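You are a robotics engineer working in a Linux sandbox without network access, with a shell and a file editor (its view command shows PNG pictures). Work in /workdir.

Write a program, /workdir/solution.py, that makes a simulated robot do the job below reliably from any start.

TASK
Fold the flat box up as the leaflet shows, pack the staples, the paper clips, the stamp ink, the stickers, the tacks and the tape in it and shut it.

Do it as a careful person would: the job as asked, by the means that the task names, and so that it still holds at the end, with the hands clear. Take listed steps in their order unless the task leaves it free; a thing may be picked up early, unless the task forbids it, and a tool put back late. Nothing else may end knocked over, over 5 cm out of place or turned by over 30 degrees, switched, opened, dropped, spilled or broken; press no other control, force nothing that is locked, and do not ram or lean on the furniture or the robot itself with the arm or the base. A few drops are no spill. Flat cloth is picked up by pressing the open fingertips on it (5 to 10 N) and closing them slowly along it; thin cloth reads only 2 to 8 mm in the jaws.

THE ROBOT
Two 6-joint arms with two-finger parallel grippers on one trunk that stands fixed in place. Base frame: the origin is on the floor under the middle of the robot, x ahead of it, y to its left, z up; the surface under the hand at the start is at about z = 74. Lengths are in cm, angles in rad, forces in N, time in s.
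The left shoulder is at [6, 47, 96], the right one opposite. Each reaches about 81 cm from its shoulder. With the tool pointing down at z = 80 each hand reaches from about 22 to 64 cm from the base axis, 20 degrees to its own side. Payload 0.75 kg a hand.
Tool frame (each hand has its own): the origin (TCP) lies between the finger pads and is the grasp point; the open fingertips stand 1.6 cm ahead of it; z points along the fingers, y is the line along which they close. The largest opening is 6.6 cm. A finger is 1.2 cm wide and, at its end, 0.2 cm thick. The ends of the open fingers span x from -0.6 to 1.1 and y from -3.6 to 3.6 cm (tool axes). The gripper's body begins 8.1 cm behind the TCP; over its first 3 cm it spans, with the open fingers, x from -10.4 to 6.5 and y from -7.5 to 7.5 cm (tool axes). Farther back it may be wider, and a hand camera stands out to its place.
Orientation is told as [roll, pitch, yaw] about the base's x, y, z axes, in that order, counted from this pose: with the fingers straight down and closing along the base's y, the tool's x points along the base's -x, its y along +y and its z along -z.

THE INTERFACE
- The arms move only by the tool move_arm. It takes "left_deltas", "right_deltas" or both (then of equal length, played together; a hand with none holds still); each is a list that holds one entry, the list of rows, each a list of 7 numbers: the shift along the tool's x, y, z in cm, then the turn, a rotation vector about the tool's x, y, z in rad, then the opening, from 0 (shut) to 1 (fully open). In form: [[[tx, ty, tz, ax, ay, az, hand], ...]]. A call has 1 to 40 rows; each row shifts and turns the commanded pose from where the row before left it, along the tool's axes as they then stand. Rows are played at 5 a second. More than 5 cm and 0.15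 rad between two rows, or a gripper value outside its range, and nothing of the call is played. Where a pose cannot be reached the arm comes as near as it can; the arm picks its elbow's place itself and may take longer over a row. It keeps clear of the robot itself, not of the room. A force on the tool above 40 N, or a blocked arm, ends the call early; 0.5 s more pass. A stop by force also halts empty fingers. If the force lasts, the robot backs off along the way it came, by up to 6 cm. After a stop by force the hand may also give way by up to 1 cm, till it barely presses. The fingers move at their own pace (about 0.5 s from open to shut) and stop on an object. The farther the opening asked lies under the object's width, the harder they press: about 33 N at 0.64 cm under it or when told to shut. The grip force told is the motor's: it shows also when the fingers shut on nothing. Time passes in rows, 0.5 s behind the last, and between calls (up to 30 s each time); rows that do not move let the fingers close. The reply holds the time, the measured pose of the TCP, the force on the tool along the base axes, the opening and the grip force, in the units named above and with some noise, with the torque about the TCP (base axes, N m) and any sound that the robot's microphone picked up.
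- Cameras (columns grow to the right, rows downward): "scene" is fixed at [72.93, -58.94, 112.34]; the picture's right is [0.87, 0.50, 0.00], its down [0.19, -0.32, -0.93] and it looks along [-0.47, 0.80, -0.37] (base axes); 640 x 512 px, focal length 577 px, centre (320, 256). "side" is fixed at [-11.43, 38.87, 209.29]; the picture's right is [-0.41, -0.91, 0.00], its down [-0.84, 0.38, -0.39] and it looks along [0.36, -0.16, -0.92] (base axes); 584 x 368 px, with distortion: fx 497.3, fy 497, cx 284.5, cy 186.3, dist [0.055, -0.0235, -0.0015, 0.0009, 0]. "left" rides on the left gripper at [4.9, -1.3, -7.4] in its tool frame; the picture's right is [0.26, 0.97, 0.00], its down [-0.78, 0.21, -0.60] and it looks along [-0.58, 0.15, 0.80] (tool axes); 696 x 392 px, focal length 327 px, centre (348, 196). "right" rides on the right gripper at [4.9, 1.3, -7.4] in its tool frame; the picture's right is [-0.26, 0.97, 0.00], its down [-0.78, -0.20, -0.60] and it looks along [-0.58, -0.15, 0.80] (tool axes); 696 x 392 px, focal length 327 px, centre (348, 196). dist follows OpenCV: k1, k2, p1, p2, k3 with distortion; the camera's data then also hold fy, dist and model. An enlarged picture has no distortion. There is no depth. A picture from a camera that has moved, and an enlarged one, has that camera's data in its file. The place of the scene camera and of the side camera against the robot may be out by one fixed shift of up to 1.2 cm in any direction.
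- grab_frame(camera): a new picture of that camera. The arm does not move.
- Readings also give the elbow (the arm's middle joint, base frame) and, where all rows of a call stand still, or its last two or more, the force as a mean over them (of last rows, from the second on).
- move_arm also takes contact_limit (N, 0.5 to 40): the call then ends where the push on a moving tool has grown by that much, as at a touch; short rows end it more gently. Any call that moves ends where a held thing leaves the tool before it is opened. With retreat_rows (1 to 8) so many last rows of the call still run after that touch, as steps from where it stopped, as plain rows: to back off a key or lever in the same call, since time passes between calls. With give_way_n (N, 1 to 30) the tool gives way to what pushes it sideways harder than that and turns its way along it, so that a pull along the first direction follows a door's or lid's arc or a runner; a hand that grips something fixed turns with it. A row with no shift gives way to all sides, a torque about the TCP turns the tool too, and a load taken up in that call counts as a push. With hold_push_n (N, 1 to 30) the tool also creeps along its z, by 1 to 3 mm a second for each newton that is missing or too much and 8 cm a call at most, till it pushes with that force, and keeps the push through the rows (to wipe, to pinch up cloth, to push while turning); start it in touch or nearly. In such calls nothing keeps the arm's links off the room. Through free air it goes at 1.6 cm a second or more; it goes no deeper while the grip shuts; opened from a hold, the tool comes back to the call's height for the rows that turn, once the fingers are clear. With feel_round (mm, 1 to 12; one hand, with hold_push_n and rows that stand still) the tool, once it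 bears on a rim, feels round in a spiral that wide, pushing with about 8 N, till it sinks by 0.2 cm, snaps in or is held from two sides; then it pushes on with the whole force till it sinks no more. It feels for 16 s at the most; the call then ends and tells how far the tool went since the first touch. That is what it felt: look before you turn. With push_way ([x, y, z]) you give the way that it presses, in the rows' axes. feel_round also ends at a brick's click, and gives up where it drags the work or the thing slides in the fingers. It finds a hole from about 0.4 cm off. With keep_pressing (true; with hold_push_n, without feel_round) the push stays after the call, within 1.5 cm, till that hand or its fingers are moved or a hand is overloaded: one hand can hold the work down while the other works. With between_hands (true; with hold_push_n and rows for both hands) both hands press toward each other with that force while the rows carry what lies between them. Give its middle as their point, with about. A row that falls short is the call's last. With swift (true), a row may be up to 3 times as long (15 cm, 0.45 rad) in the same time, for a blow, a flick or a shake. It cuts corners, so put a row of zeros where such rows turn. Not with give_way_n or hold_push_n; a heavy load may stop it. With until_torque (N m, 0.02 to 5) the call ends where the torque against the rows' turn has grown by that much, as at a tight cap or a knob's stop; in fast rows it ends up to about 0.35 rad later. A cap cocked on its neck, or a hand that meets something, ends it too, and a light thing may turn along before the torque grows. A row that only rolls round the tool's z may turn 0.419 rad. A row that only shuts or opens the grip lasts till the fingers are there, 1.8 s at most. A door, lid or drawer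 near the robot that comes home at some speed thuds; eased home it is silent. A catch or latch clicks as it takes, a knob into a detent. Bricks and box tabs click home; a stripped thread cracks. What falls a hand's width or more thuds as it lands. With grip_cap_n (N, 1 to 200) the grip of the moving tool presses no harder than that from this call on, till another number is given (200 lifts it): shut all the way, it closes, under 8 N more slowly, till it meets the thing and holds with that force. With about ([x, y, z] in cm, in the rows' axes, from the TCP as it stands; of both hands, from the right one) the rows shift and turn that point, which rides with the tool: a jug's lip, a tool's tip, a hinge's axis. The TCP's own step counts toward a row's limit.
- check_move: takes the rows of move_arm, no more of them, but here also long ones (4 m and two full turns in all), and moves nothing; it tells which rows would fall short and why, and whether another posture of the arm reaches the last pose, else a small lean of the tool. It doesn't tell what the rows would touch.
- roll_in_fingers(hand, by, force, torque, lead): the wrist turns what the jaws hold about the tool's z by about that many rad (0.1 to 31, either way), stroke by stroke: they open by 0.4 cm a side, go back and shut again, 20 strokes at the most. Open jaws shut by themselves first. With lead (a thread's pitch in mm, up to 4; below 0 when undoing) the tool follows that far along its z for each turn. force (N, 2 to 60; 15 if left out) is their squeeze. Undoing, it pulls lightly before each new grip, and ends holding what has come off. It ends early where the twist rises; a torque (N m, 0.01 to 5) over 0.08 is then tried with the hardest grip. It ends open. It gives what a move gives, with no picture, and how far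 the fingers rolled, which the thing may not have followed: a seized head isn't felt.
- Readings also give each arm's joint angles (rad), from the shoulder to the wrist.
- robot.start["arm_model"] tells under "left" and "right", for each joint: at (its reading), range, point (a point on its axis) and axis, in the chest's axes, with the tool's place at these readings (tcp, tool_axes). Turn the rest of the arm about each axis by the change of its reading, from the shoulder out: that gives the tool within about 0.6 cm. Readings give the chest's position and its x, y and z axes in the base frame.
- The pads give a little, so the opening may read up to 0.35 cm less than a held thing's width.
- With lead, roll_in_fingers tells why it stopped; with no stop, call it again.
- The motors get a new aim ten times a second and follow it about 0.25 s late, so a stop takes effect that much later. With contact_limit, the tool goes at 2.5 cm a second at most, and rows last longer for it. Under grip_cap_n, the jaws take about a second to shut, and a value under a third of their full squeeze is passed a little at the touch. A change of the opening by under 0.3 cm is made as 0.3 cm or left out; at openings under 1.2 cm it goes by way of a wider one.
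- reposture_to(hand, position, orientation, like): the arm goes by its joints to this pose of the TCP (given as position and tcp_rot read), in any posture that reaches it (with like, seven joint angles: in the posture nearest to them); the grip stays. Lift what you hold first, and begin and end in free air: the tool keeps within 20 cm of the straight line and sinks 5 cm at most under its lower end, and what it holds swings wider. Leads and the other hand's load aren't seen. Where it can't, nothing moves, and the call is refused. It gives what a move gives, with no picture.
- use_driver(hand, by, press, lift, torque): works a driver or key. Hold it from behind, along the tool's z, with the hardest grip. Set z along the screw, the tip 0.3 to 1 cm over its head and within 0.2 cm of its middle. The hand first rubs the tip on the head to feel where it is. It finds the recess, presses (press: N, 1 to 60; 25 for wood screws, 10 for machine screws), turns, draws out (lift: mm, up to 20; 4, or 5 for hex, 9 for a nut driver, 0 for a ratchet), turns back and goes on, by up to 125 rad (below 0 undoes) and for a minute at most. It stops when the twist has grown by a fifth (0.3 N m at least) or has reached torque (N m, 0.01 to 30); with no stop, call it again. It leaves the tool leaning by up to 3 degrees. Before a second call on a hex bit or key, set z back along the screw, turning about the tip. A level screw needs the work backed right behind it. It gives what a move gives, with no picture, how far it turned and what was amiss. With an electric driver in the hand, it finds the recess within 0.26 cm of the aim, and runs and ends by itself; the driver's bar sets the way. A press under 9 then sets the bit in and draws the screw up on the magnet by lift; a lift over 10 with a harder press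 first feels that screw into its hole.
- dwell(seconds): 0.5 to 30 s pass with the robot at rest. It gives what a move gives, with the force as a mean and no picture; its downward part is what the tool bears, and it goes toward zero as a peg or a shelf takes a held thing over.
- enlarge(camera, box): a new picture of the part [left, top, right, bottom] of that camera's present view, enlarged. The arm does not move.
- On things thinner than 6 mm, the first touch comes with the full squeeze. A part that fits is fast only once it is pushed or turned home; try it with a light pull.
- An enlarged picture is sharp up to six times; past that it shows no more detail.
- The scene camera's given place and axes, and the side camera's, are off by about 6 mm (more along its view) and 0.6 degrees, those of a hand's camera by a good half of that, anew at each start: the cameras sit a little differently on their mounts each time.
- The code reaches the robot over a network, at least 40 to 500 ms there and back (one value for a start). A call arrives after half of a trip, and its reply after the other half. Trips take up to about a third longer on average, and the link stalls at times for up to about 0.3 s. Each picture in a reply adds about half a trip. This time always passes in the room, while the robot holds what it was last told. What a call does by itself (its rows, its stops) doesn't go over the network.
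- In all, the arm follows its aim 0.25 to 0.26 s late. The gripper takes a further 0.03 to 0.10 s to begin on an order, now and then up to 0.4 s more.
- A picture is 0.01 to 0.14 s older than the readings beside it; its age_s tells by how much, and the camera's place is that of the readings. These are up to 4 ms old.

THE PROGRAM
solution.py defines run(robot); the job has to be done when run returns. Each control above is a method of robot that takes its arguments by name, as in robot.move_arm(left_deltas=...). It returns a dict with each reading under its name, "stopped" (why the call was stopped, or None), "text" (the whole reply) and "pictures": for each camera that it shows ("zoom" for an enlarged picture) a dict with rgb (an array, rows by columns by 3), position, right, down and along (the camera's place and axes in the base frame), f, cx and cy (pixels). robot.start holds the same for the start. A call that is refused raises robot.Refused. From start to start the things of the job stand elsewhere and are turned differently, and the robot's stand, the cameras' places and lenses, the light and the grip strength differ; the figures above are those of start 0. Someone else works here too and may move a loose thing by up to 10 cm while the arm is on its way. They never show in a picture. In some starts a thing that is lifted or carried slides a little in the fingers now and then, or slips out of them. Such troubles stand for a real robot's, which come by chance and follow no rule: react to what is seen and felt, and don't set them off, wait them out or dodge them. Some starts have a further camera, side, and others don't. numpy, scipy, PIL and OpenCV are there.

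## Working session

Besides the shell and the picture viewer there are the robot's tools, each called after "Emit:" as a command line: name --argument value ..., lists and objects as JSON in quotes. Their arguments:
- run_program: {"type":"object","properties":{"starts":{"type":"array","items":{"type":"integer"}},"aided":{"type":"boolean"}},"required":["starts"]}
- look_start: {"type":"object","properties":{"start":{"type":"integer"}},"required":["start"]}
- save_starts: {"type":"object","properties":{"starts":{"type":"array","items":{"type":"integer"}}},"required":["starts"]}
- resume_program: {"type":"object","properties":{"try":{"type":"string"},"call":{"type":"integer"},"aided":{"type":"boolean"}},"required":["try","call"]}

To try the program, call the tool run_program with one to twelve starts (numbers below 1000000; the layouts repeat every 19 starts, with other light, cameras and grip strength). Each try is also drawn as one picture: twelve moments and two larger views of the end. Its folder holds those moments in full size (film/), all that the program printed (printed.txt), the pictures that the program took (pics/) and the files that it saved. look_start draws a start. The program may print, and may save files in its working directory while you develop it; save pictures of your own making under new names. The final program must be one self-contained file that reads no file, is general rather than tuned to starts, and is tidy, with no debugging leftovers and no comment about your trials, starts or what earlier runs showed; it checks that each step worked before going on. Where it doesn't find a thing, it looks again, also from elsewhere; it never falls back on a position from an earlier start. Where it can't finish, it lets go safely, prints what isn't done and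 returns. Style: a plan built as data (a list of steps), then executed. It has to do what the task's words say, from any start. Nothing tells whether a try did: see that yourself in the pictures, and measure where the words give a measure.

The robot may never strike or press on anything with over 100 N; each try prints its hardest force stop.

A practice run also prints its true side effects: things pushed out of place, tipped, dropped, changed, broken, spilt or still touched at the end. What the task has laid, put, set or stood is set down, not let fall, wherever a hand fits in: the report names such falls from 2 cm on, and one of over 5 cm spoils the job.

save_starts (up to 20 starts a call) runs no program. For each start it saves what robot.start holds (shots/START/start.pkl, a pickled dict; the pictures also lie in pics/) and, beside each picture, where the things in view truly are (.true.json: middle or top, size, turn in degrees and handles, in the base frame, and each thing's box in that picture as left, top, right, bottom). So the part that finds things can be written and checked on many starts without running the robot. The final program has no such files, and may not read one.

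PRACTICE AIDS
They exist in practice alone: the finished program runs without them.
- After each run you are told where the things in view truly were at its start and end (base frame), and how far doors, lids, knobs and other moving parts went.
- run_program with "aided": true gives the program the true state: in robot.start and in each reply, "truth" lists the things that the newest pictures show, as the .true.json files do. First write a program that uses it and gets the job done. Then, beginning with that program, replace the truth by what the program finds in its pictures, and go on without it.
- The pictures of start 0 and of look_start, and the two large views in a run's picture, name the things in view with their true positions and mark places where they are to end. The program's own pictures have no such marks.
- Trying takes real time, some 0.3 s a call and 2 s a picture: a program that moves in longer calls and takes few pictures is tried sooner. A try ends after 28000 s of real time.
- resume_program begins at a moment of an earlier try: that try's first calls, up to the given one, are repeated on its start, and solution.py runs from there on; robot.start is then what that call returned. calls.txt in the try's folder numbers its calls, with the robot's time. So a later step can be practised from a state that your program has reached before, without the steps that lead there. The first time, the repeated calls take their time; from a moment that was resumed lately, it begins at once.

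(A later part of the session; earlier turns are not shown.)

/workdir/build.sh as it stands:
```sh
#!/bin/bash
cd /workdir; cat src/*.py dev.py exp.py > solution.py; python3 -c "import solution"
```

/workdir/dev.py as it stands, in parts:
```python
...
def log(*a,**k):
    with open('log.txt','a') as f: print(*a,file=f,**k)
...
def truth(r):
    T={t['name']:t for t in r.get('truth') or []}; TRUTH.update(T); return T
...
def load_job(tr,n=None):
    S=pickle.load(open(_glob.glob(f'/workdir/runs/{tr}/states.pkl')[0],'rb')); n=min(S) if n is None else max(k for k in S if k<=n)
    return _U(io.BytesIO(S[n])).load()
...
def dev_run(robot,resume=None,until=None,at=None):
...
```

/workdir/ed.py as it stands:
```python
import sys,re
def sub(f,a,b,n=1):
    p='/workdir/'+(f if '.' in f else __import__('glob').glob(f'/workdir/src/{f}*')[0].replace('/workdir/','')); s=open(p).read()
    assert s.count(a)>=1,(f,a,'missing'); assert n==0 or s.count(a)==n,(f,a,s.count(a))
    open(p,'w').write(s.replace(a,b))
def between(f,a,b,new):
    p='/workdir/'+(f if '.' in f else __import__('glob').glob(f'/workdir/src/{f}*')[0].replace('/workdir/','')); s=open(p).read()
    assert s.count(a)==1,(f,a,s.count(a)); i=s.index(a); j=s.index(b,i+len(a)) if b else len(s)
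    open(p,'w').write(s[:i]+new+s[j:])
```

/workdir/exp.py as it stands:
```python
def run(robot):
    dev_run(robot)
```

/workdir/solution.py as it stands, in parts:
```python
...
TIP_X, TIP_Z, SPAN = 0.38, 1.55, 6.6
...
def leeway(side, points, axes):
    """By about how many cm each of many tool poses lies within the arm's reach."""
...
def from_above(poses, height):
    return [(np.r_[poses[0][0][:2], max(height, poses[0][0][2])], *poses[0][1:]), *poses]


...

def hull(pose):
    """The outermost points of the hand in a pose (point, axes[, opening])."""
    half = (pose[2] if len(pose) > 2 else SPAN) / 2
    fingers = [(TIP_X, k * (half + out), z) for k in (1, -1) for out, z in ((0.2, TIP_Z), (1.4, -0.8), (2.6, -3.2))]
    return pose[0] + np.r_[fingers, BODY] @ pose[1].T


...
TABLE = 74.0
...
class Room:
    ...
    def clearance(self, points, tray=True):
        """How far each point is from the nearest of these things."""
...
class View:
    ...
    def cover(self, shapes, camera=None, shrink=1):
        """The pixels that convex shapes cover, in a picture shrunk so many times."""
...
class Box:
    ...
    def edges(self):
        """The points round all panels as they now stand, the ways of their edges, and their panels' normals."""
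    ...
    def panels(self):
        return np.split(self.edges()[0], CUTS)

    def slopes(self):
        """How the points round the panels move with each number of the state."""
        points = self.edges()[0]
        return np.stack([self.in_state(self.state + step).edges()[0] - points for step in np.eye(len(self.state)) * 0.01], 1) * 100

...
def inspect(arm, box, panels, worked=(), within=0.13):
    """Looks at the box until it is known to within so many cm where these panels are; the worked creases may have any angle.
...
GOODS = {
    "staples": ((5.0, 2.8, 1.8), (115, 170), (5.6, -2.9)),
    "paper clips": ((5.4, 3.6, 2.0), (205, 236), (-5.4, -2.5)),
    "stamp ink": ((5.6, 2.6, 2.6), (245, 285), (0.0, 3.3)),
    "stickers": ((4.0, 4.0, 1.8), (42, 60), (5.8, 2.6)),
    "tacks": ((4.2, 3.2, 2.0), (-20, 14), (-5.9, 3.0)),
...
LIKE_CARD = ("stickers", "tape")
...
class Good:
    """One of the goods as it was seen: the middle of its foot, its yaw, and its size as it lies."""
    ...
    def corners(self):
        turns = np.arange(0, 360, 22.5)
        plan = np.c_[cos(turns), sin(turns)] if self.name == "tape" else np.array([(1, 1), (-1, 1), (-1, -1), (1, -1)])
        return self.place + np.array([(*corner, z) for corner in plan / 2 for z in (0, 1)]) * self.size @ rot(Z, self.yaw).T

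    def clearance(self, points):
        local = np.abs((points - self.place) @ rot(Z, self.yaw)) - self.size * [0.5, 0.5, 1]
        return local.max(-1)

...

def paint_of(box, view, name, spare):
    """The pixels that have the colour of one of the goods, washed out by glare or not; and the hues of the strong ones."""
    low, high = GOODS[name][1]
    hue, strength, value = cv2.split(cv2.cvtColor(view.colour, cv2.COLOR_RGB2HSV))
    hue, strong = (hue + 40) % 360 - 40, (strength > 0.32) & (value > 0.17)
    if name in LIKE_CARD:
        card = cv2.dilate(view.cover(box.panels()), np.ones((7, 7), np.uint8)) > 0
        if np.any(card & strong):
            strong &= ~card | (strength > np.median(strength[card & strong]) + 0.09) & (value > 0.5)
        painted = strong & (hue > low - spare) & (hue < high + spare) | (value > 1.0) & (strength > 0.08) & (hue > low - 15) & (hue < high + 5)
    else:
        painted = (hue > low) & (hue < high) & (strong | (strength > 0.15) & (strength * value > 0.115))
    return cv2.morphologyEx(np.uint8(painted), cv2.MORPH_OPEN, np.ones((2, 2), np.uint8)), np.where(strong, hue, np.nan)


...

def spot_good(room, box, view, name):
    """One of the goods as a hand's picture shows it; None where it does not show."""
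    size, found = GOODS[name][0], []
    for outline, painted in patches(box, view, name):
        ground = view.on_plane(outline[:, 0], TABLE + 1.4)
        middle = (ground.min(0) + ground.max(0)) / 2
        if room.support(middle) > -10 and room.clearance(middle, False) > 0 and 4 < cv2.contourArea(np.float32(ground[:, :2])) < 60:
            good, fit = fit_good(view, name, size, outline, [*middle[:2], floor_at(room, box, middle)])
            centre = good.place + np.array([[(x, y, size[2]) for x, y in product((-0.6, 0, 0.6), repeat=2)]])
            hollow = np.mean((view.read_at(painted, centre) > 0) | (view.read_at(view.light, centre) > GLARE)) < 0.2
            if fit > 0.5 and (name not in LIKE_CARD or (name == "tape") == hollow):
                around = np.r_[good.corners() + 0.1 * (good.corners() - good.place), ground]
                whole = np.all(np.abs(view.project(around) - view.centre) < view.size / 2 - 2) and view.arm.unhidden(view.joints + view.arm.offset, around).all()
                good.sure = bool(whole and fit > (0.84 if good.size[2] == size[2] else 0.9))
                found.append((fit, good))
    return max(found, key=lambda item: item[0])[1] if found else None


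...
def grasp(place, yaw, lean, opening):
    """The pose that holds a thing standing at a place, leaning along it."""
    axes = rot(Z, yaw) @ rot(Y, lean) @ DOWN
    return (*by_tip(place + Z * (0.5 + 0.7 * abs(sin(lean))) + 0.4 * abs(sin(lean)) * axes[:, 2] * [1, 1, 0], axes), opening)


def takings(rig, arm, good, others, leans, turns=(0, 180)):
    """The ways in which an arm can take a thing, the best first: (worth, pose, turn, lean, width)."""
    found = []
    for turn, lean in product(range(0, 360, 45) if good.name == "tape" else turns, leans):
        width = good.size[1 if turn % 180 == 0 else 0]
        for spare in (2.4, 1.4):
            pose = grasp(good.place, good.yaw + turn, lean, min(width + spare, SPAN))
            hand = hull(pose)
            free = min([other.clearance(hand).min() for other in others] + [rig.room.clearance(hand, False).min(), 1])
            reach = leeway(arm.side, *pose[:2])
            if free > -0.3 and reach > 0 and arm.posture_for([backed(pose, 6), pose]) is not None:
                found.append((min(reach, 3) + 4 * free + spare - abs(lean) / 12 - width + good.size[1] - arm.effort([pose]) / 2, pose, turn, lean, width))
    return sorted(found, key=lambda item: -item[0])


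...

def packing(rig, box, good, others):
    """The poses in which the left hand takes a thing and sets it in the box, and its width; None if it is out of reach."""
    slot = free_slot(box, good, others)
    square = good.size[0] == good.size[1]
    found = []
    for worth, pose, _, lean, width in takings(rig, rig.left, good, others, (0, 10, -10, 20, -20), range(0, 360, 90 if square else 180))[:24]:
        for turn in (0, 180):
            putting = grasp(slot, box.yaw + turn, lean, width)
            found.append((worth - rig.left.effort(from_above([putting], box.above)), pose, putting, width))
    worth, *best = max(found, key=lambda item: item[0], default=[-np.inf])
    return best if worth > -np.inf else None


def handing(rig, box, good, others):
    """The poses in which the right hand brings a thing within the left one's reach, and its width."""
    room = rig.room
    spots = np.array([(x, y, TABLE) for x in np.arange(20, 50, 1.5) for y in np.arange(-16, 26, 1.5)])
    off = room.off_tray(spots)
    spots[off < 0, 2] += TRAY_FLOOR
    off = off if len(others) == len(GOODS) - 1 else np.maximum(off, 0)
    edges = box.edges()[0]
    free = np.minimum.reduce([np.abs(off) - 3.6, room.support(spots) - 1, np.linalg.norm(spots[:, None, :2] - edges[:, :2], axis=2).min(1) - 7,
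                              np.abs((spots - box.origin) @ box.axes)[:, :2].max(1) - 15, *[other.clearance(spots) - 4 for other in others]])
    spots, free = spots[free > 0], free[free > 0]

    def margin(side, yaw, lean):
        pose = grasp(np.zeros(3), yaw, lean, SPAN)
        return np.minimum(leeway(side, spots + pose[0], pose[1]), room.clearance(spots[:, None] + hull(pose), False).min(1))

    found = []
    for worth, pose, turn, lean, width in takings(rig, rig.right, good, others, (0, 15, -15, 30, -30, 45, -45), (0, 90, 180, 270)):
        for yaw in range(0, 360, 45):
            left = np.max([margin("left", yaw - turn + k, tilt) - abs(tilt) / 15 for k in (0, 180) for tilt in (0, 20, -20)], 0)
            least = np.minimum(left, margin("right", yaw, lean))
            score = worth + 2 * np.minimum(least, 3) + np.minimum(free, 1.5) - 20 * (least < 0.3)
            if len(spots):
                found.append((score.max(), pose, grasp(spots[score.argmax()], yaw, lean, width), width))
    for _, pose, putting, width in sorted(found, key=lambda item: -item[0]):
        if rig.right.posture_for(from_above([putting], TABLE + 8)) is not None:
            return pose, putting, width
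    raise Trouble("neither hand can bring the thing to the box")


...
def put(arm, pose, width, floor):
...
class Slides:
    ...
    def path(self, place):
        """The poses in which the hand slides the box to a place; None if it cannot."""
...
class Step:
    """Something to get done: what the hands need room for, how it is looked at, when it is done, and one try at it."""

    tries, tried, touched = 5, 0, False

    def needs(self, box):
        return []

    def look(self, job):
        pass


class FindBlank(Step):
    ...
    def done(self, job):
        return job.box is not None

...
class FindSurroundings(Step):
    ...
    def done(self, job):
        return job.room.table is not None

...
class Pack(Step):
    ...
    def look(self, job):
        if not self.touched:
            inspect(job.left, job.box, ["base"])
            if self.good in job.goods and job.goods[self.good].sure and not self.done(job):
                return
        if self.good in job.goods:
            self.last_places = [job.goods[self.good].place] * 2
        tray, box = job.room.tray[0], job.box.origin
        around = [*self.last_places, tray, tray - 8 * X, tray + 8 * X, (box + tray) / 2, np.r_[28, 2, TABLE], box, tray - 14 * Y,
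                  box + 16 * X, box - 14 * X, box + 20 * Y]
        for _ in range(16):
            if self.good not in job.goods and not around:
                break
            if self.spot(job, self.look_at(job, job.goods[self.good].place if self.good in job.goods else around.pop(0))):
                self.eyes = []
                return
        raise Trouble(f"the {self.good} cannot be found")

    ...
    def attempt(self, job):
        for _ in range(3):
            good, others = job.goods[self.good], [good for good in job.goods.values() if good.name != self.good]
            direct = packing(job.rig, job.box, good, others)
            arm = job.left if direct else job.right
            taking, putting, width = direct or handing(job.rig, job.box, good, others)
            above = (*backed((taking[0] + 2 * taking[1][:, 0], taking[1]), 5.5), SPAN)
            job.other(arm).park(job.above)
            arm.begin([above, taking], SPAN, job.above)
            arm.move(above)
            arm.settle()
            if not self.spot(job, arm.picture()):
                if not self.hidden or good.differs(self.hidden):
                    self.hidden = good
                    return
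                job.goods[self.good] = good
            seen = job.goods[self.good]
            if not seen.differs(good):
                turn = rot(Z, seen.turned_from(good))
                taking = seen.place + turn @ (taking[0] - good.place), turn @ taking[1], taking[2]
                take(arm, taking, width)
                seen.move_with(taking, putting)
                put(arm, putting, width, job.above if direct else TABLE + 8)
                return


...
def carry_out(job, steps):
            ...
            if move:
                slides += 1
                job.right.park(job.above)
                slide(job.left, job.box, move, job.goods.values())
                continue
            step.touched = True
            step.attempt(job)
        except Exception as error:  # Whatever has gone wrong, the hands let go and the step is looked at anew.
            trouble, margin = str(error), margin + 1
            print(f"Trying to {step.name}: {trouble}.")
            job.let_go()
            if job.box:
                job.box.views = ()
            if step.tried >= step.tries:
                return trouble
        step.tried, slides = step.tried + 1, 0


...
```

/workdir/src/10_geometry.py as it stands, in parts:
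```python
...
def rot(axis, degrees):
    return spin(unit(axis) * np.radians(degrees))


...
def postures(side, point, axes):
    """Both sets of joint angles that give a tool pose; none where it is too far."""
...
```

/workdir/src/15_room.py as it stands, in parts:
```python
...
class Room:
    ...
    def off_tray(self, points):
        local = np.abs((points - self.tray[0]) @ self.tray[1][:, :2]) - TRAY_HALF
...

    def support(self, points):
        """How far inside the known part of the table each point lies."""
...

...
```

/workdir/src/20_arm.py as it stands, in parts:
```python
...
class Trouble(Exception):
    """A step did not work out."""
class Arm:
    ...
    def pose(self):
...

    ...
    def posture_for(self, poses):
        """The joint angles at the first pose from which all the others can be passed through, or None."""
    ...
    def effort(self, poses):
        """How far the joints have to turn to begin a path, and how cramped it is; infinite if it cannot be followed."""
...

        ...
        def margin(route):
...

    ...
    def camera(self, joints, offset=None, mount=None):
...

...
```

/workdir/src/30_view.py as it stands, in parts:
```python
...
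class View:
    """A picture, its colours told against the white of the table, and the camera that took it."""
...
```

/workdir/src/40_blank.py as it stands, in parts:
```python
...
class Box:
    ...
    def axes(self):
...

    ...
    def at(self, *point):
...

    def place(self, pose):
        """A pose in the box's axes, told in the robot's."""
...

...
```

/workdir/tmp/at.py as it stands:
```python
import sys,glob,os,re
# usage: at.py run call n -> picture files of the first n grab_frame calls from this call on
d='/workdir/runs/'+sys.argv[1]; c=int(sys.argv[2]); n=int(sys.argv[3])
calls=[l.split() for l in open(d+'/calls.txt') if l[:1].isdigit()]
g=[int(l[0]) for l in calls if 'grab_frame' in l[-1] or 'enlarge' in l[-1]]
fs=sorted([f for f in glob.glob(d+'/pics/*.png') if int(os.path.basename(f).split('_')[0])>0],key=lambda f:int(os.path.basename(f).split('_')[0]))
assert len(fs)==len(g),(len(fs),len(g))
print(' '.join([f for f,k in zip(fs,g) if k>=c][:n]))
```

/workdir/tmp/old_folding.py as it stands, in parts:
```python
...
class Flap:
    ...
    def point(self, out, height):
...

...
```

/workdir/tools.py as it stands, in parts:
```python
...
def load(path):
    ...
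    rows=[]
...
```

```bash
cd /workdir && cat > e_.py <<'E'
from ed import *
sub('10','''def hull(pose):''','''def hand_gap(pose, points):
    """How far the nearest of some points is from the hand in a pose, and from the space between its fingers."""
    x, y, z = ((points - pose[0]) @ pose[1]).T
    fingers = np.maximum.reduce([np.abs(x - TIP_X) - 1.1, np.abs(y) - (pose[2] + TIP_Z - z) / 2 - 0.2, z - TIP_Z])
    body = np.maximum.reduce([np.abs(x + 2) - 8.5, np.abs(y) - 7.5, z + 8.1])
    return np.minimum(fingers, body).min()


def hull(pose):''')
sub('40','''    def slopes(self):''','''    def walls(self):
        """Points along the top and the foot of the panels that stand up."""
        points, foot = self.edges()[0], self.origin[2] + 1.5
        tops = points[points[:, 2] > foot]
        return np.r_[tops, tops * [1, 1, 0] + foot * Z]

    def slopes(self):''')
between('70','def paint_of(','def spot_good(','''def paint_of(box, view, name, spare, by_hue):
    """The pixels that have the colour of one of the goods, washed out by glare or not; and the hues of the strong ones.
    A colour like the card's is told from it by its strength, or else by its hue."""
    low, high = GOODS[name][1]
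    hue, strength, value = cv2.split(cv2.cvtColor(view.colour, cv2.COLOR_RGB2HSV))
    hue, strong = (hue + 40) % 360 - 40, (strength > 0.32) & (value > 0.17)
    if name in LIKE_CARD:
        card = strong & (cv2.dilate(view.cover(box.panels()), np.ones((7, 7), np.uint8)) > 0)
        if card.any() and by_hue:
            strong &= cv2.medianBlur(hue, 5) > np.median(hue[card]) + 2.8
        elif card.any():
            strong &= ~card | (strength > np.median(strength[card]) + 0.09) & (value > 0.5)
        painted = strong & (hue > low - spare) & (hue < high + spare) | (value > 1.0) & (strength > 0.08) & (hue > low - 15) & (hue < high + 5)
    else:
        painted = (hue > low) & (hue < high) & (strong | (strength > 0.15) & (strength * value > 0.115))
    return cv2.morphologyEx(np.uint8(painted), cv2.MORPH_OPEN, np.ones((2, 2), np.uint8)), np.where(strong, hue, np.nan)


def patches(box, view, name):
    """The outlines of the patches that may be one of the goods, each with the painted pixels; a neighbour of a like colour is parted off."""
    (low, high), found = GOODS[name][1], {}
    for spare, bridge, by_hue in ((5, 0.7, False), (5, 0.1, False), (0, 0.7, False), (2, 0.1, True))[:4 if name in LIKE_CARD else 1]:
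        painted, hue = paint_of(box, view, name, spare, by_hue)
        reach = int(bridge * view.focal / (view.point[2] - TABLE)) * 2 + 1
        count, labels = cv2.connectedComponents(cv2.dilate(painted, cv2.getStructuringElement(cv2.MORPH_ELLIPSE, (reach, reach))))
        for label in np.flatnonzero(np.bincount(labels[painted > 0], minlength=count) > 30):
            rows, columns = np.nonzero((labels == label) & (painted > 0))
            hues = hue[rows, columns][~np.isnan(hue[rows, columns])]
            if len(hues) < 0.3 * len(rows) or low < np.median(hues) < high:
                outline = cv2.convexHull(np.int32(np.c_[columns, rows]))
                found.setdefault(tuple(np.array(cv2.boundingRect(outline)) // 3), (outline, painted))
    return found.values()


''')
sub('70','''def takings(rig, arm, good, others, leans, turns=(0, 180)):
    """The ways in which an arm can take a thing, the best first: (worth, pose, turn, lean, width)."""
    found = []
''','''def takings(rig, arm, box, good, others, leans, turns):
    """The ways in which an arm can take a thing, the best first: (worth, pose, turn, lean, width)."""
    found, walls = [], box.walls()
''')
sub('70','''[rig.room.clearance(hand, False).min(), 1])''','''[rig.room.clearance(hand, False).min(), hand_gap(pose, walls) + 0.2, 1])''')
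sub('70','''def packing(rig, box, good, others):
    """The poses in which the left hand takes a thing and sets it in the box, and its width; None if it is out of reach."""''','''def packing(rig, arm, box, good, others):
    """The poses in which a hand takes a thing and sets it in the box, and its width; None if it cannot."""''')
sub('70','takings(rig, rig.left, good, others,','takings(rig, arm, box, good, others,')
sub('70','worth - rig.left.effort(from_above','worth - arm.effort(from_above')
sub('70','''def handing(rig, box, good, others):
    """The poses in which the right hand brings a thing within the left one's reach, and its width."""''','''def handing(rig, arm, box, good, others):
    """The poses in which a hand brings a thing to a free spot within the left one's reach, and its width; None if it cannot."""''')
sub('70','takings(rig, rig.right, good, others,','takings(rig, arm, box, good, others,')
sub('70','margin("right", yaw, lean)','margin(arm.side, yaw, lean)')
sub('70','''        if rig.right.posture_for(from_above([putting], TABLE + 8)) is not None:
            return pose, putting, width
    raise Trouble("neither hand can bring the thing to the box")
''','''        if arm.posture_for(from_above([putting], TABLE + 8)) is not None:
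            return pose, putting, width
    return None


def next_leg(rig, box, good, others):
    """The arm that carries a thing into the box or towards it, the height at which it does so, its poses and the thing's width."""
    for arm, floor, way in ((rig.left, box.above, packing), (rig.right, TABLE + 8, handing), (rig.left, TABLE + 8, handing)):
        leg = way(rig, arm, box, good, others)
        if leg:
            return arm, floor, *leg
    raise Trouble("neither hand can bring the thing to the box")
''')
sub('80','''            direct = packing(job.rig, job.box, good, others)
            arm = job.left if direct else job.right
            taking, putting, width = direct or handing(job.rig, job.box, good, others)
''','''            arm, floor, taking, putting, width = next_leg(job.rig, job.box, good, others)
''')
sub('80','put(arm, putting, width, job.above if direct else TABLE + 8)','put(arm, putting, width, floor)')
sub('80','''        if not self.touched:
            inspect(job.left, job.box, ["base"])
            if self.good in job.goods and job.goods[self.good].sure and not self.done(job):
                return
''','''        if self.upset or not self.touched:
            self.upset = False
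            inspect(job.left, job.box, ["base"])
        if not self.touched and self.good in job.goods and job.goods[self.good].sure and not self.done(job):
            return
''')
sub('80','''    tries, tried, touched = 5, 0, False
''','''    tries, tried, touched, upset = 5, 0, False, False
''')
sub('90','''            trouble, margin = str(error), margin + 1
''','''            trouble, margin, step.upset = str(error), margin + 1, True
''')
E
python3 e_.py && ./build.sh && cp solution.py tmp/new_dev.py && cat src_bak10/*.py dev.py exp.py > tmp/old_dev.py && cp solution_131.py solution.py && python3 --version && python3 - <<'E'
import sys; sys.path.insert(0,'/workdir/tmp')
import new_dev as N, pickle
S=pickle.load(open('/workdir/runs/130_start96/states.pkl','rb'))
for k in sorted(S)[15:]:
    job,plan,i,_,_=N.load_job('130_start96',k); print(k,plan[i].name,list(job.goods))
E
grep -n -A12 "def picture" src/20_arm.py
```

```text
Python 3.13.15
718 pack the staples []
777 pack the paper clips ['stamp ink', 'stickers', 'tacks', 'tape', 'paper clips', 'staples']
800 pack the stamp ink ['stamp ink', 'stickers', 'tacks', 'tape', 'paper clips', 'staples']
850 pack the stickers ['stamp ink', 'stickers', 'tacks', 'tape', 'paper clips', 'staples']
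877 pack the tacks ['stamp ink', 'stickers', 'tacks', 'tape', 'paper clips', 'staples']
931 pack the tape ['stamp ink', 'stickers', 'tacks', 'tape', 'paper clips', 'staples']
993 raise the left lid wing ['stamp ink', 'stickers', 'tacks', 'paper clips', 'staples', 'tape']
997 stand the back wall up with the lid ['stamp ink', 'stickers', 'tacks', 'paper clips', 'staples', 'tape']
1027 shut the lid ['stamp ink', 'stickers', 'tacks', 'paper clips', 'staples', 'tape']
246:    def picture(self):
247-        """The hand camera's picture with the joint readings at which it was taken."""
248-        view = View(self.rig.robot.grab_frame(camera=self.side)["pictures"][self.side], self.white)
249-        self.white, view.arm, view.joints = view.white, self, self.joints() - self.offset
250-        view.point, view.axes = self.camera(view.joints)
251-        return view
252-
253-    def camera(self, joints, offset=None, mount=None):
254-        offset = self.offset if offset is None else offset
255-        mount = self.mount if mount is None else mount
256-        point, axes = forward(self.side, joints + offset)
257-        place, turned = self.bracket
258-        return point + axes @ (place + mount[:3]), axes @ spin(mount[3:]) @ turned
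```

```bash
cd /workdir && ls -t tmp/*.py | head -12; grep -l "spot_good" tmp/*.py kit.py tools.py; cat $(ls -t $(grep -l spot_good tmp/*.py | grep -v _dev) | head -2); cat kit.py | head -40; nproc
```

```text
tmp/old_dev.py
tmp/new_dev.py
tmp/hsv.py
tmp/q13.py
tmp/q12.py
tmp/q11.py
tmp/q10.py
tmp/q9.py
tmp/q8.py
tmp/q7.py
tmp/q6.py
tmp/q5.py
tmp/gall.py
tmp/gt.py
tmp/gv.py
tmp/new_dev.py
tmp/old_dev.py
tmp/q12.py
tmp/t3.py
tmp/tp.py
import sys; sys.path[:0]=['/workdir/tmp']
from ov import *
import subprocess
for run,n,k in [a.split(':') for a in sys.argv[1:]]:
    job=load_job(run,int(n))[0]
    for f in subprocess.check_output(['python3','/workdir/tmp/at.py',run,n,k],text=True).split():
        v=view_of(job,f); s=''
        for name in LIKE_CARD:
            g=spot_good(job.room,job.box,v,name)
            if g: s+=f" {name[:4]}{g.fit:.2f}{'S'*g.sure}({g.place[0]:.1f},{g.place[1]:.1f},{g.size[2]}) L={v.read_at(v.light,g.place[None,None]+Z*1.8)[0,0]:.2f}"
        print(f[-14:],s)
import sys; sys.path[:0]=['/workdir/tmp']
from gv import *
import subprocess,time
run,snap=sys.argv[1],int(sys.argv[2]); job=load_job(run,snap)[0]
fs=subprocess.check_output(['python3','/workdir/tmp/at.py',run,sys.argv[3],sys.argv[4]],text=True).split(); ims=[]
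for f in fs:
    v=load_view(job,f); im=v.rgb.copy(); t=time.time(); s=''
    for k,n in enumerate(GOODS):
        g=spot_good(job.room,job.box,v,n)
        if g: draw(im,v,g,[(0,255,0),(0,128,255),(255,0,255),(255,255,0),(255,0,0),(0,255,255)][k]); s+=f" {n[:4]}{g.fit:.2f}{'S'*g.sure}({g.place[0]:.1f},{g.place[1]:.1f})"
    print(v.name,f'{time.time()-t:.1f}s',s); ims.append(im)
sheet(ims[:6])
import numpy as np, json, pickle, cv2, time
from scipy.spatial.transform import Rotation as Rot, Slerp
np.set_printoptions(precision=2,suppress=True,linewidth=200)
R0=np.diag([-1.,1,-1])
def rot(axis,deg):
    a=np.array({'x':(1,0,0),'y':(0,1,0),'z':(0,0,1)}[axis] if isinstance(axis,str) else axis,float)
    return Rot.from_rotvec(a/np.linalg.norm(a)*np.radians(deg)).as_matrix()
def rpy2R(r): return Rot.from_euler('xyz',r).as_matrix()@R0
def R2rpy(R): return Rot.from_matrix(R@R0).as_euler('xyz')
def unit(v): v=np.array(v,float); return v/np.linalg.norm(v)
def frame(z,y):
    z=unit(z); y=np.array(y,float); y=unit(y-z*(y@z)); return np.column_stack([np.cross(y,z),y,z])
SH={'left':np.array([6,47,96.]),'right':np.array([6,-47,96.])}
LO=np.array([-3.054,-1.815,0.035,-3.054,-1.833,-3.054]); HI=np.array([3.054,1.222,3.107,3.054,2.199,3.054])
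def log(*a):
    with open('log.txt','a') as f: print(*a,file=f)
def brief(r,h):
    return f"t={r['t']:.0f} {h[0]} p={np.array(r[h+'_position'])} F={np.round(r[h+'_contact_force']).astype(int)} o={r[h+'_opening']} g={r[h+'_grip_force']} {'STOP '+r['stopped'][28:70] if r['stopped'] else ''}"
def angles(r):
    return {t['name'][9:]:t['now'] for t in r.get('truth',[]) if 'now' in t}
def boxtruth(r):
    for t in r.get('truth',[]):
        if t['name']=='flat box': return t
class Bot:
    def __init__(s,robot):
        s.robot=robot; s.r=robot.start; s.cmd={}; s.op={}
        for h in SH:
            s.cmd[h]=s.pose(h); s.op[h]=min(1,s.r[h+'_opening']/6.6)
    def pose(s,h): return np.array(s.r[h+'_position'],float),rpy2R(s.r[h+'_tcp_rot'])
    def rows(s,h,way,step=3.0,turn=0.14):
        p,R=s.cmd[h]; o=s.op[h]; out=[]
        for q,Q,o2 in way:
            q=p if q is None else np.array(q,float); Q=R if Q is None else Q; o2=o if o2 is None else o2
            rv=Rot.from_matrix(R.T@Q).as_rotvec()
            n=int(max(1,np.ceil(np.linalg.norm(q-p)/step-1e-6),np.ceil(np.linalg.norm(rv)/turn-1e-6)))
            d=(q-p)/n
            for i in range(n):
                out.append(list(R.T@d)+list(rv/n)+[float(o+(o2-o)*(i+1)/n)]); R=R@Rot.from_rotvec(rv/n).as_matrix()
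            p,R,o=q,Q,o2
        return out,(p,R),o
2
```

```bash
cd /workdir && cat tmp/ov.py | head -40; cat tmp/gall.py
```

```text
import sys; sys.path[:0]=['/workdir','/workdir/tmp']
from solution import *
import solution, json, glob
from tools import sheet
solution.log=lambda *a,**k:print(*a,**k)
def view_of(job,f):
    d=json.load(open(f[:-4]+'.json')); d['rgb']=cv2.imread(f)[...,::-1]; arm=job.rig.arms[f.split('_')[-1][:-4]]
    v=View(d,arm.white); A=v.axes@arm.bracket[1].T; p=v.point-A@arm.bracket[0]
    v.joints=postures(arm.side,p,A)[0]; v.arm=arm; v.point,v.axes=arm.camera(v.joints); v.file=f; return v
def pics(run): return [f for f in sorted(glob.glob(f'/workdir/runs/{run}/pics/*.png')) if f.endswith(('left.png','right.png')) and '/000_' not in f]
def draw(v,box=None,goods=(),gain=0.85):
    im=np.ascontiguousarray(np.uint8(np.clip(v.colour[...,::-1]*gain*255,0,255)))
    if box is not None:
        for P in box.panels(): cv2.polylines(im,[np.int32(v.project(P[v.ahead(P)])*8)],True,(255,120,0),1,cv2.LINE_AA,3)
        _,pts,px,n=skyline(v,box.edges())
        if len(px):
            ok,out=card_ends(v,px,n,3); inner,outer=v.sample(v.card,px+np.array([-4,4])[:,None,None]*n)
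            for p,o,i,u in zip(px,ok,inner,outer): cv2.circle(im,tuple(np.int32(p)),2,(0,255,0) if o else (0,0,255) if i<-0.5 or u>0.5 else (0,255,255),-1)
    for g in goods: cv2.polylines(im,[cv2.convexHull(np.int32(v.project(g.corners())*8))],True,(255,255,0),1,cv2.LINE_AA,3)
    cv2.putText(im,v.file.split('/')[-1],(5,20),0,0.6,(0,0,255),2); return im
import sys; sys.path[:0]=['/workdir/tmp']
from gv import *
import subprocess,time
run,snap=sys.argv[1],int(sys.argv[2]); job=load_job(run,snap)[0]
fs=subprocess.check_output(['python3','/workdir/tmp/at.py',run,sys.argv[3],sys.argv[4]],text=True).split(); ims=[]
for f in fs:
    v=load_view(job,f); im=v.rgb.copy(); t=time.time(); s=''
    for k,n in enumerate(GOODS):
        g=spot_good(job.room,job.box,v,n)
        if g: draw(im,v,g,[(0,255,0),(0,128,255),(255,0,255),(255,255,0),(255,0,0),(0,255,255)][k]); s+=f" {n[:4]}{g.fit:.2f}{'S'*g.sure}({g.place[0]:.1f},{g.place[1]:.1f})"
    print(v.name,f'{time.time()-t:.1f}s',s); ims.append(im)
sheet(ims[:6])
```

```bash
cd /workdir && cat > tmp/c1.py <<'E'
import sys; sys.path[:0]=['/workdir/tmp','/workdir']
import new_dev as N, old_dev as O, pickle, json, cv2, numpy as np, glob, os, time
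N.log=O.log=lambda *a,**k:None
def pics(run):
    d='/workdir/runs/'+run
    calls=[l.split() for l in open(d+'/calls.txt') if l[:1].isdigit()]
    g=[int(l[0]) for l in calls if 'grab_frame' in l[-1] or 'enlarge' in l[-1]]
    fs=sorted([f for f in glob.glob(d+'/pics/*.png') if int(os.path.basename(f).split('_')[0])>0],key=lambda f:int(os.path.basename(f).split('_')[0]))
    return [(k,f) for k,f in zip(g,fs) if f.endswith(('left.png','right.png'))]
def view_of(job,f,cal=True):
    d=json.load(open(f[:-4]+'.json')); d['rgb']=cv2.imread(f)[...,::-1]; arm=job.rig.arms[f.split('_')[-1][:-4]]
    v=N.View(d,arm.white if cal else None); A=v.axes@arm.bracket[1].T; p=v.point-A@arm.bracket[0]
    v.joints=N.postures(arm.side,p,A)[0]; v.arm=arm
    if cal: v.point,v.axes=arm.camera(v.joints)
    return v
def fmt(g): return '-' if not g else f"{g.fit:.2f}{'S'*g.sure}({g.place[0]:.1f},{g.place[1]:.1f},{g.size[2]})"
if __name__=='__main__':
  if sys.argv[1]=='221':
    job=N.load_job('130_start96',931)[0]; job.box.origin[:2]=38,17.9; job.box.yaw=10; job.room.tray=(np.array([43.5,-15.1,74]),N.rot(N.Z,-100)); job.room.leaflet=None
    n=[0,0,0,0,0]
    for k,f in pics('132_start221'):
        if k<857 or k>1000: continue
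        v=view_of(job,f,False); o,w=[M.spot_good(job.room,job.box,v,'tape') for M in (O,N)]
        if o or w: print(os.path.basename(f),fmt(o),fmt(w))
  else:
    for run in sys.argv[1:]:
        S=sorted(pickle.load(open(f'/workdir/runs/{run}/states.pkl','rb'))); P=pics(run); same=0; T=[0,0]
        for a,b in zip(S,S[1:]):
            _,plan,i,_,_=N.load_job(run,a)
            if not plan[i].name.startswith('pack'): continue
            job=N.load_job(run,b)[0]
            for k,f in P:
                if a<k<=b:
                    v=view_of(job,f)
                    for name in (N.GOODS if k%4==0 else N.LIKE_CARD):
                        t=time.time(); o=O.spot_good(job.room,job.box,v,name); t1=time.time(); w=N.spot_good(job.room,job.box,v,name); T[0]+=t1-t; T[1]+=time.time()-t1
                        if (o is None)!=(w is None) or o and (o.sure!=w.sure or np.linalg.norm(o.place-w.place)>0.25 or o.size[2]!=w.size[2]): print(run[4:],os.path.basename(f),name,fmt(o),fmt(w))
                        else: same+=1
        print(run,'same',same,np.round(T))
E
python3 tmp/c1.py 221; (timeout 240 python3 tmp/c1.py 130_start96 130_start97 130_start98 130_start99 130_start106 > tmp/o1.txt 2>&1 & timeout 240 python3 tmp/c1.py 130_start110 130_start111 130_start112 130_start114 130_start122 130_start140 > tmp/o2.txt 2>&1; wait); cat tmp/o1.txt tmp/o2.txt
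```

```text
920_left.png 0.93S(27.8,1.9,1.8) 0.93S(27.8,1.9,1.8)
926_left.png 0.91(28.9,8.1,1.8) 0.91(28.9,8.1,1.8)
929_left.png 0.93S(28.3,8.5,1.8) 0.93S(28.3,8.5,1.8)
932_left.png 0.87S(28.3,7.6,1.8) 0.93S(28.5,7.7,1.8)
940_left.png 0.73(27.9,7.9,1.8) 0.92S(27.9,7.6,1.8)
942_left.png 0.95S(28.7,7.4,1.8) 0.95S(28.7,7.4,1.8)
944_left.png 0.86S(27.6,8.6,1.8) 0.86S(27.6,8.6,1.8)
955_right.png 0.87S(28.0,8.9,1.8) 0.95S(28.0,9.0,1.8)
958_left.png 0.95(28.3,7.9,1.8) 0.95(28.3,7.9,1.8)
966_left.png 0.51(43.3,22.2,1.8) 0.51(43.3,22.2,1.8)
968_left.png 0.89(28.5,7.6,1.8) 0.89(28.5,7.6,1.8)
970_left.png - 0.65(43.1,23.2,1.8)
973_left.png 0.92S(30.1,5.8,1.8) 0.94S(30.3,5.8,1.8)
975_left.png 0.94S(29.6,7.8,1.8) 0.94S(29.6,7.8,1.8)
987_left.png 0.95S(29.4,7.9,1.8) 0.95S(29.4,7.9,1.8)
989_left.png - 0.75(43.6,22.5,1.8)
998_left.png 0.64(27.9,7.7,1.8) 0.64(27.9,7.7,1.8)
1000_left.png 0.50(23.7,25.3,1.8) 0.57(42.7,22.7,1.8)
1003_left.png 0.93S(30.6,6.5,1.8) 0.93S(30.6,6.5,1.8)
1005_left.png 0.92S(30.1,7.5,1.8) 0.92S(30.1,7.5,1.8)
1010_right.png 0.91S(28.0,9.1,1.8) 0.94S(28.1,9.1,1.8)
1013_left.png 0.51(27.1,8.3,1.8) 0.78(27.0,7.8,1.8)
1016_right.png 0.71(28.2,12.7,1.8) 0.93S(28.4,12.2,1.8)
1019_left.png 0.95S(29.4,7.1,1.8) 0.95S(29.4,7.1,1.8)
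1022_right.png 0.53(27.1,10.3,1.8) 0.93(27.4,10.2,1.8)
1025_left.png 0.95S(29.4,7.9,1.8) 0.95S(29.4,7.9,1.8)
1036_left.png 0.92S(30.3,5.0,1.8) 0.95S(30.3,5.0,1.8)
1039_left.png 0.83(28.1,8.1,1.8) 0.91S(28.1,8.1,1.8)
1044_left.png 0.62(27.9,8.2,1.8) 0.62(27.9,8.2,1.8)
1046_left.png 0.91S(28.5,7.9,1.8) 0.91S(28.5,7.9,1.8)
1051_right.png 0.87S(29.0,11.0,1.8) 0.92S(29.0,10.9,1.8)
1054_left.png 0.93S(30.6,6.5,1.8) 0.93S(30.6,6.5,1.8)
1057_right.png - 0.92S(27.9,12.7,1.8)
1064_left.png 0.93S(28.4,6.9,1.8) 0.93S(28.6,6.9,1.8)
start96 976_left.png stickers - 0.51(42.7,23.8,4.0)
130_start96 same 91 [3. 4.]
start97 1036_left.png stickers 0.78(42.5,23.1,1.8) 0.91S(41.7,23.3,1.8)
start97 1079_left.png stickers 0.53(42.9,26.5,1.8) 0.78(41.3,24.3,1.8)
start97 1101_left.png stickers 0.68(43.1,24.6,1.8) 0.92S(41.7,23.6,1.8)
130_start97 same 115 [3. 4.]
start98 1005_left.png tape - 0.56(43.6,22.2,1.8)
start98 1059_left.png stickers - 0.78(43.7,20.8,1.8)
130_start98 same 112 [3. 4.]
start99 967_left.png stickers 0.91S(41.5,40.5,1.8) 0.97(41.4,40.6,1.8)
start99 1023_left.png stickers 0.84(41.4,41.6,1.8) 0.94S(41.4,40.7,1.8)
start99 1023_left.png tape - 0.65(41.7,41.6,1.8)
130_start99 same 119 [4. 4.]
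start106 898_left.png tape - 0.72(42.0,22.8,1.8)
start106 900_left.png stickers - 0.92S(42.3,22.5,1.8)
start106 933_left.png stickers - 0.92S(42.4,22.5,1.8)
start106 985_left.png tape - 0.89S(36.6,17.5,1.8)
start106 987_left.png tape - 0.66(36.6,18.1,1.8)
130_start106 same 127 [4. 5.]
start110 993_left.png stickers 0.89S(41.6,40.9,1.8) 0.95S(41.6,40.6,1.8)
130_start110 same 97 [3. 3.]
start111 993_left.png tape - 0.73(40.7,38.7,1.8)
start111 995_left.png stickers - 0.91S(40.5,39.0,1.8)
130_start111 same 114 [4. 4.]
start112 1049_left.png stickers 0.92S(38.7,42.6,4.0) 0.93S(39.1,42.7,1.8)
130_start112 same 89 [3. 3.]
130_start114 same 248 [6. 7.]
start122 829_left.png stickers 0.86S(44.0,25.0,1.8) 0.91S(43.4,25.0,1.8)
start122 854_left.png stickers 0.85S(43.5,24.9,1.8) 0.91S(43.2,24.9,1.8)
start122 858_left.png stickers 0.76(44.8,24.6,1.8) 0.96S(43.6,24.7,1.8)
start122 858_left.png tape - 0.67(44.8,25.0,1.8)
130_start122 same 94 [3. 4.]
130_start140 same 114 [3. 4.]
```

```bash
cd /workdir && cat > e_.py <<'E'
from ed import *
sub('70','''each with the painted pixels; a neighbour of a like colour is parted off."""''','''each with the painted pixels and the fit that is asked of it.
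    A neighbour of a like colour is parted off."""''')
sub('70','(outline, painted))','(outline, painted, 0.87 if by_hue else 0.5))')
sub('70','for outline, painted in patches(box, view, name):','for outline, painted, least in patches(box, view, name):')
sub('70','if fit > 0.5 and (name not in LIKE_CARD','if fit > least and (name not in LIKE_CARD')
E
python3 e_.py && ./build.sh && cp solution.py tmp/new_dev.py && cp solution_131.py solution.py && cat > tmp/c2.py <<'E'
from c1 import *
job=N.load_job('130_start96',931)[0]; job.box.yaw=10; job.room.tray=(np.array([43.5,-15.1,74]),N.rot(N.Z,-100)); job.room.leaflet=None
V=[view_of(job,f,False) for k,f in pics('132_start221') if os.path.basename(f).split('_')[0] in '940 942 944 955 958 973 975 987 1003 1005 1010'.split()]
for dx,dy in ((0,0),(0,0.6),(0.6,0.6),(0,1.2),(1,1.5),(-1,0.6),(0,-1)):
    r=['','']
    for v in V:
        job.box.origin[:2]=38,17.9
        g=N.spot_good(job.room,job.box,v,'tape'); sh=g.place[:2]-[28.2,5.8]
        job.box.origin[:2]+=sh+[dx,dy]
        for i,M in enumerate((O,N)):
            g=M.spot_good(job.room,job.box,v,'tape'); r[i]+='-' if not g else 'S' if g.sure else 'u'
    print(dx,dy,r)
E
cd tmp && python3 c2.py; cd ..; cat > tmp/c3.py <<'E'
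from c1 import *
import itertools
for run in sys.argv[1:]:
    S=sorted(pickle.load(open(f'/workdir/runs/{run}/states.pkl','rb')))
    for a in S:
        job,plan,i,_,_=N.load_job(run,a); jo=O.load_job(run,a)[0]
        if not plan[i].name.startswith('pack') or plan[i].good not in job.goods: continue
        n=plan[i].good; g=job.goods[n]; ot=[x for x in job.goods.values() if x.name!=n]; t=time.time()
        try:
            d=O.packing(jo.rig,jo.box,g,ot); o=('left',*d) if d else ('right',*O.handing(jo.rig,jo.box,g,ot))
        except O.Trouble: o=None
        try: w=N.next_leg(job.rig,job.box,g,ot)
        except N.Trouble: w=None
        same=o and w and o[0]==w[0].side and np.allclose(o[1][1],w[2][1]) and abs(o[1][2]-w[2][2])<0.01
        if not same: print(run,n,'old',o and (o[0],round(N.hand_gap(o[1],job.box.walls()),1)),'new',w and (w[0].side,w[1]-74,round(N.hand_gap(w[2],job.box.walls()),1)))
    print(run,'ok')
E
cd tmp; (timeout 200 python3 c3.py 130_start96 130_start97 130_start98 130_start99 130_start106 130_start108 > o1.txt 2>&1 & timeout 200 python3 c3.py 130_start110 130_start111 130_start112 130_start114 130_start122 130_start140 > o2.txt 2>&1; wait); cat o1.txt o2.txt
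```

```text
0 0 ['uuSSuuSSSSS', 'SSSSuSSSSSS']
0 0.6 ['uu-uuuSuSSS', 'SS-SuSSSSSS']
0.6 0.6 ['u--uu-uuuuu', 'SS-SuSSSSSS']
0 1.2 ['-u------uu-', 'SS-SuSSSSSS']
1 1.5 ['--------u--', 'SS-SuSSSSSS']
-1 0.6 ['Su-SuSS-SS-', 'SS-SuSSSSSS']
0 -1 ['SuuSuSSSSSS', 'SSuSuSSSSSS']
130_start96 tape old ('left', np.float64(-0.5)) new ('left', np.float64(10.319808517182494), np.float64(0.6))
130_start96 ok
130_start97 ok
130_start98 ok
130_start99 ok
130_start106 ok
130_start108 ok
130_start110 ok
130_start111 ok
130_start112 ok
130_start114 ok
130_start122 ok
130_start140 ok
```

```bash
cd /workdir/tmp && cat > c4.py <<'E'
from c1 import *
rng=np.random.default_rng(int(sys.argv[3]))
job=N.load_job(sys.argv[1],int(sys.argv[2]))[0]; box=job.box; W=box.edges()[0]; t0=time.time(); res={}
while time.time()-t0<70:
    n=rng.choice(list(N.GOODS)); p=box.at(rng.uniform(-15,15),rng.uniform(-15,10),0); p[2]=74
    g=N.Good(n,p,rng.uniform(0,180),N.GOODS[n][0]); loc=(g.corners()-box.origin)@box.axes
    out=np.maximum(np.abs(loc[:,0])-10.4,-loc[:,1]-8.9).min(); d=g.clearance(W[W[:,2]<75]).min()
    if out<0.1 or d<0.1 or d>2.5 or job.room.support(p)<1 or job.room.off_tray(p)<3 or job.room.clearance(g.corners(),False).min()<0.5: continue
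    ot=[x for x in job.goods.values() if x.name!=n]; t=time.time()
    try: w=N.next_leg(job.rig,box,g,ot); k=w[0].side+('-pack' if w[1]>82.5 else '-hand')
    except N.Trouble: k='none'; print(n,np.round((p-box.origin)@box.axes,1)[:2],round((g.yaw-box.yaw)%180),round(d,1),np.round(p,1))
    res.setdefault(k,[]).append(time.time()-t)
print(box.origin,{k:(len(v),round(max(v),1)) for k,v in res.items()})
E
(python3 c4.py 130_start96 931 1 > o1.txt 2>&1 & python3 c4.py 130_start122 900 2 > o2.txt 2>&1; wait); tail -n 22 o1.txt o2.txt
```

```text
==> o1.txt <==
stamp ink [-14.    5.2] 141 0.6 [23.1 24.2 74. ]
stamp ink [13.4 -6.3] 135 0.3 [50.8 13.1 74. ]
staples [-13.4   6. ] 133 0.4 [23.8 25.  74. ]
stamp ink [-13.7   4.6] 51 0.6 [23.5 23.6 74. ]
stamp ink [-14.3   5. ] 58 1.1 [22.9 24.  74. ]
stamp ink [-14.    5.3] 144 0.7 [23.2 24.3 74. ]
stamp ink [-13.8   2.9] 124 0.8 [23.5 21.9 74. ]
paper clips [-14.1   6.1] 110 1.1 [23.  25.1 74. ]
stamp ink [-13.5   3.1] 128 0.5 [23.7 22.1 74. ]
stamp ink [-14.1   5.1] 44 0.9 [23.1 24.1 74. ]
stickers [-14.1   5.4] 50 0.8 [23.1 24.4 74. ]
tacks [-13.9   3.8] 137 0.9 [23.3 22.8 74. ]
tacks [-13.6   3.5] 42 0.6 [23.6 22.5 74. ]
paper clips [-14.2   6. ] 140 0.6 [23. 25. 74.]
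staples [-13.2  -0.1] 121 0.4 [24.1 18.9 74. ]
paper clips [-13.9   7.1] 34 0.4 [23.2 26.1 74. ]
stickers [-13.7   7. ] 41 0.7 [23.4 26.  74. ]
tacks [-14.1   5.1] 44 1.1 [23.1 24.1 74. ]
[37.26 19.21 74.23] {'left-pack': (565, 0.2), 'left-hand': (144, 0.3), 'none': (18, 0.1), 'right-hand': (37, 0.3)}

==> o2.txt <==
stickers [-14.1   9.7] 136 0.7 [23.5 32.1 74. ]
tacks [-13.5   0.1] 132 0.6 [23.9 22.6 74. ]
staples [-14.7  -5.2] 53 1.4 [22.6 17.3 74. ]
stamp ink [-13.6   8.5] 120 0.7 [23.9 31.  74. ]
staples [-12.9   7.9] 65 0.3 [24.6 30.4 74. ]
paper clips [-13.7   9.1] 113 0.7 [23.9 31.5 74. ]
stamp ink [-14.9   3.1] 44 1.4 [22.6 25.6 74. ]
tacks [-13.9   0.7] 133 0.9 [23.5 23.2 74. ]
stickers [13.1  8.9] 12 0.6 [50.6 30.9 74. ]
paper clips [-14.5   8.1] 96 2.1 [23.  30.6 74. ]
tacks [-14.5   6.7] 75 1.9 [23.  29.2 74. ]
stamp ink [-13.7   5. ] 115 1.0 [23.8 27.5 74. ]
tape [-14.   6.] 176 1.5 [23.5 28.4 74. ]
stickers [-14.    5.3] 112 0.9 [23.5 27.8 74. ]
stamp ink [-14.3   7.6] 167 1.0 [23.2 30.1 74. ]
paper clips [13.9  8.7] 88 1.8 [51.5 30.7 74. ]
paper clips [14.6  8.2] 95 2.5 [52.1 30.2 74. ]
tacks [-13.2   9.4] 43 0.3 [24.4 31.9 74. ]
tacks [-13.8   2.1] 139 1.0 [23.6 24.6 74. ]
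tacks [-13.7   8.6] 8 1.1 [23.8 31.1 74. ]
stamp ink [-14.7  -3.1] 50 1.3 [22.6 19.3 74. ]
[37.39 22.24 73.8 ] {'left-hand': (81, 0.3), 'none': (69, 0.1), 'left-pack': (624, 0.2), 'right-hand': (33, 0.3)}
```

```bash
cd /workdir && cp exp.py exp_plain.py && cat > exp.py <<'E'
_next_leg=next_leg; SEEN=set(); PLAIN=[False]
def next_leg(rig,box,good,others):
    if good.name in SEEN or PLAIN[0]:
        leg=_next_leg(rig,box,good,others); log(f' LEG {leg[0].side} {"pack" if leg[1]>82.5 else "hand"} w={leg[4]} gap={hand_gap(leg[2],box.walls()):.1f}',end=' '); return leg
    SEEN.add(good.name); rng=np.random.default_rng(len(SEEN)+int(box.origin[0]*100)); W=box.edges()[0]; walls=box.walls(); room=rig.room
    for arm in (rig.left,rig.right):
        for worth,pose,turn,lean,width in takings(rig,arm,box,good,others,(0,15,-15,30,-30),(0,90,180,270))[:6]:
            for _ in range(500):
                p=box.at(rng.uniform(-14,14),rng.uniform(-14,-4),0); p[2]=TABLE
                g=Good(good.name,p,rng.uniform(0,360),good.size); loc=(g.corners()-box.origin)@box.axes
                out=np.maximum(np.abs(loc[:,0])-10.4,-loc[:,1]-8.9).min(); d=g.clearance(W[W[:,2]<75]).min()
                if out<0.5 or not 0.5<d<1.5 or room.support(p)<1 or room.off_tray(p)<4 or p[0]<27 or room.clearance(g.corners(),False).min()<2: continue
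                putting=grasp(p,g.yaw+turn,lean,width)
                if hand_gap((*putting[:2],width+1.2),walls)>0.5 and leeway(arm.side,*putting[:2])>1 and room.clearance(hull(putting)).min()>0.5 and arm.posture_for(from_above([putting],box.above)) is not None:
                    log(f' BYWALL {arm.side} d={d:.1f}',end=' '); return arm,box.above,pose,putting,width
    return next_leg(rig,box,good,others)
def run(robot):
    t=truth(robot.start).get('flat box'); PLAIN[0]=bool(t and np.allclose(t['centre'][:2],[40.3,22.2],atol=0.1))
    dev_run(robot)
E
./build.sh && python3 - <<'E'
import solution as N, time
N.log=lambda *a,**k:print(*a)
job=N.load_job('130_start96',777)[0]
for n,g in job.goods.items():
    if n!='staples':
        t=time.time(); N.next_leg(job.rig,job.box,g,[x for x in job.goods.values() if x is not g]); print(n,round(time.time()-t,1))
E
```

```text
 BYWALL right d=1.5
stamp ink 0.1
 BYWALL left d=1.2
stickers 0.0
 BYWALL right d=0.6
tacks 0.3
 BYWALL left d=0.9
tape 0.0
 BYWALL left d=1.0
paper clips 0.1
```

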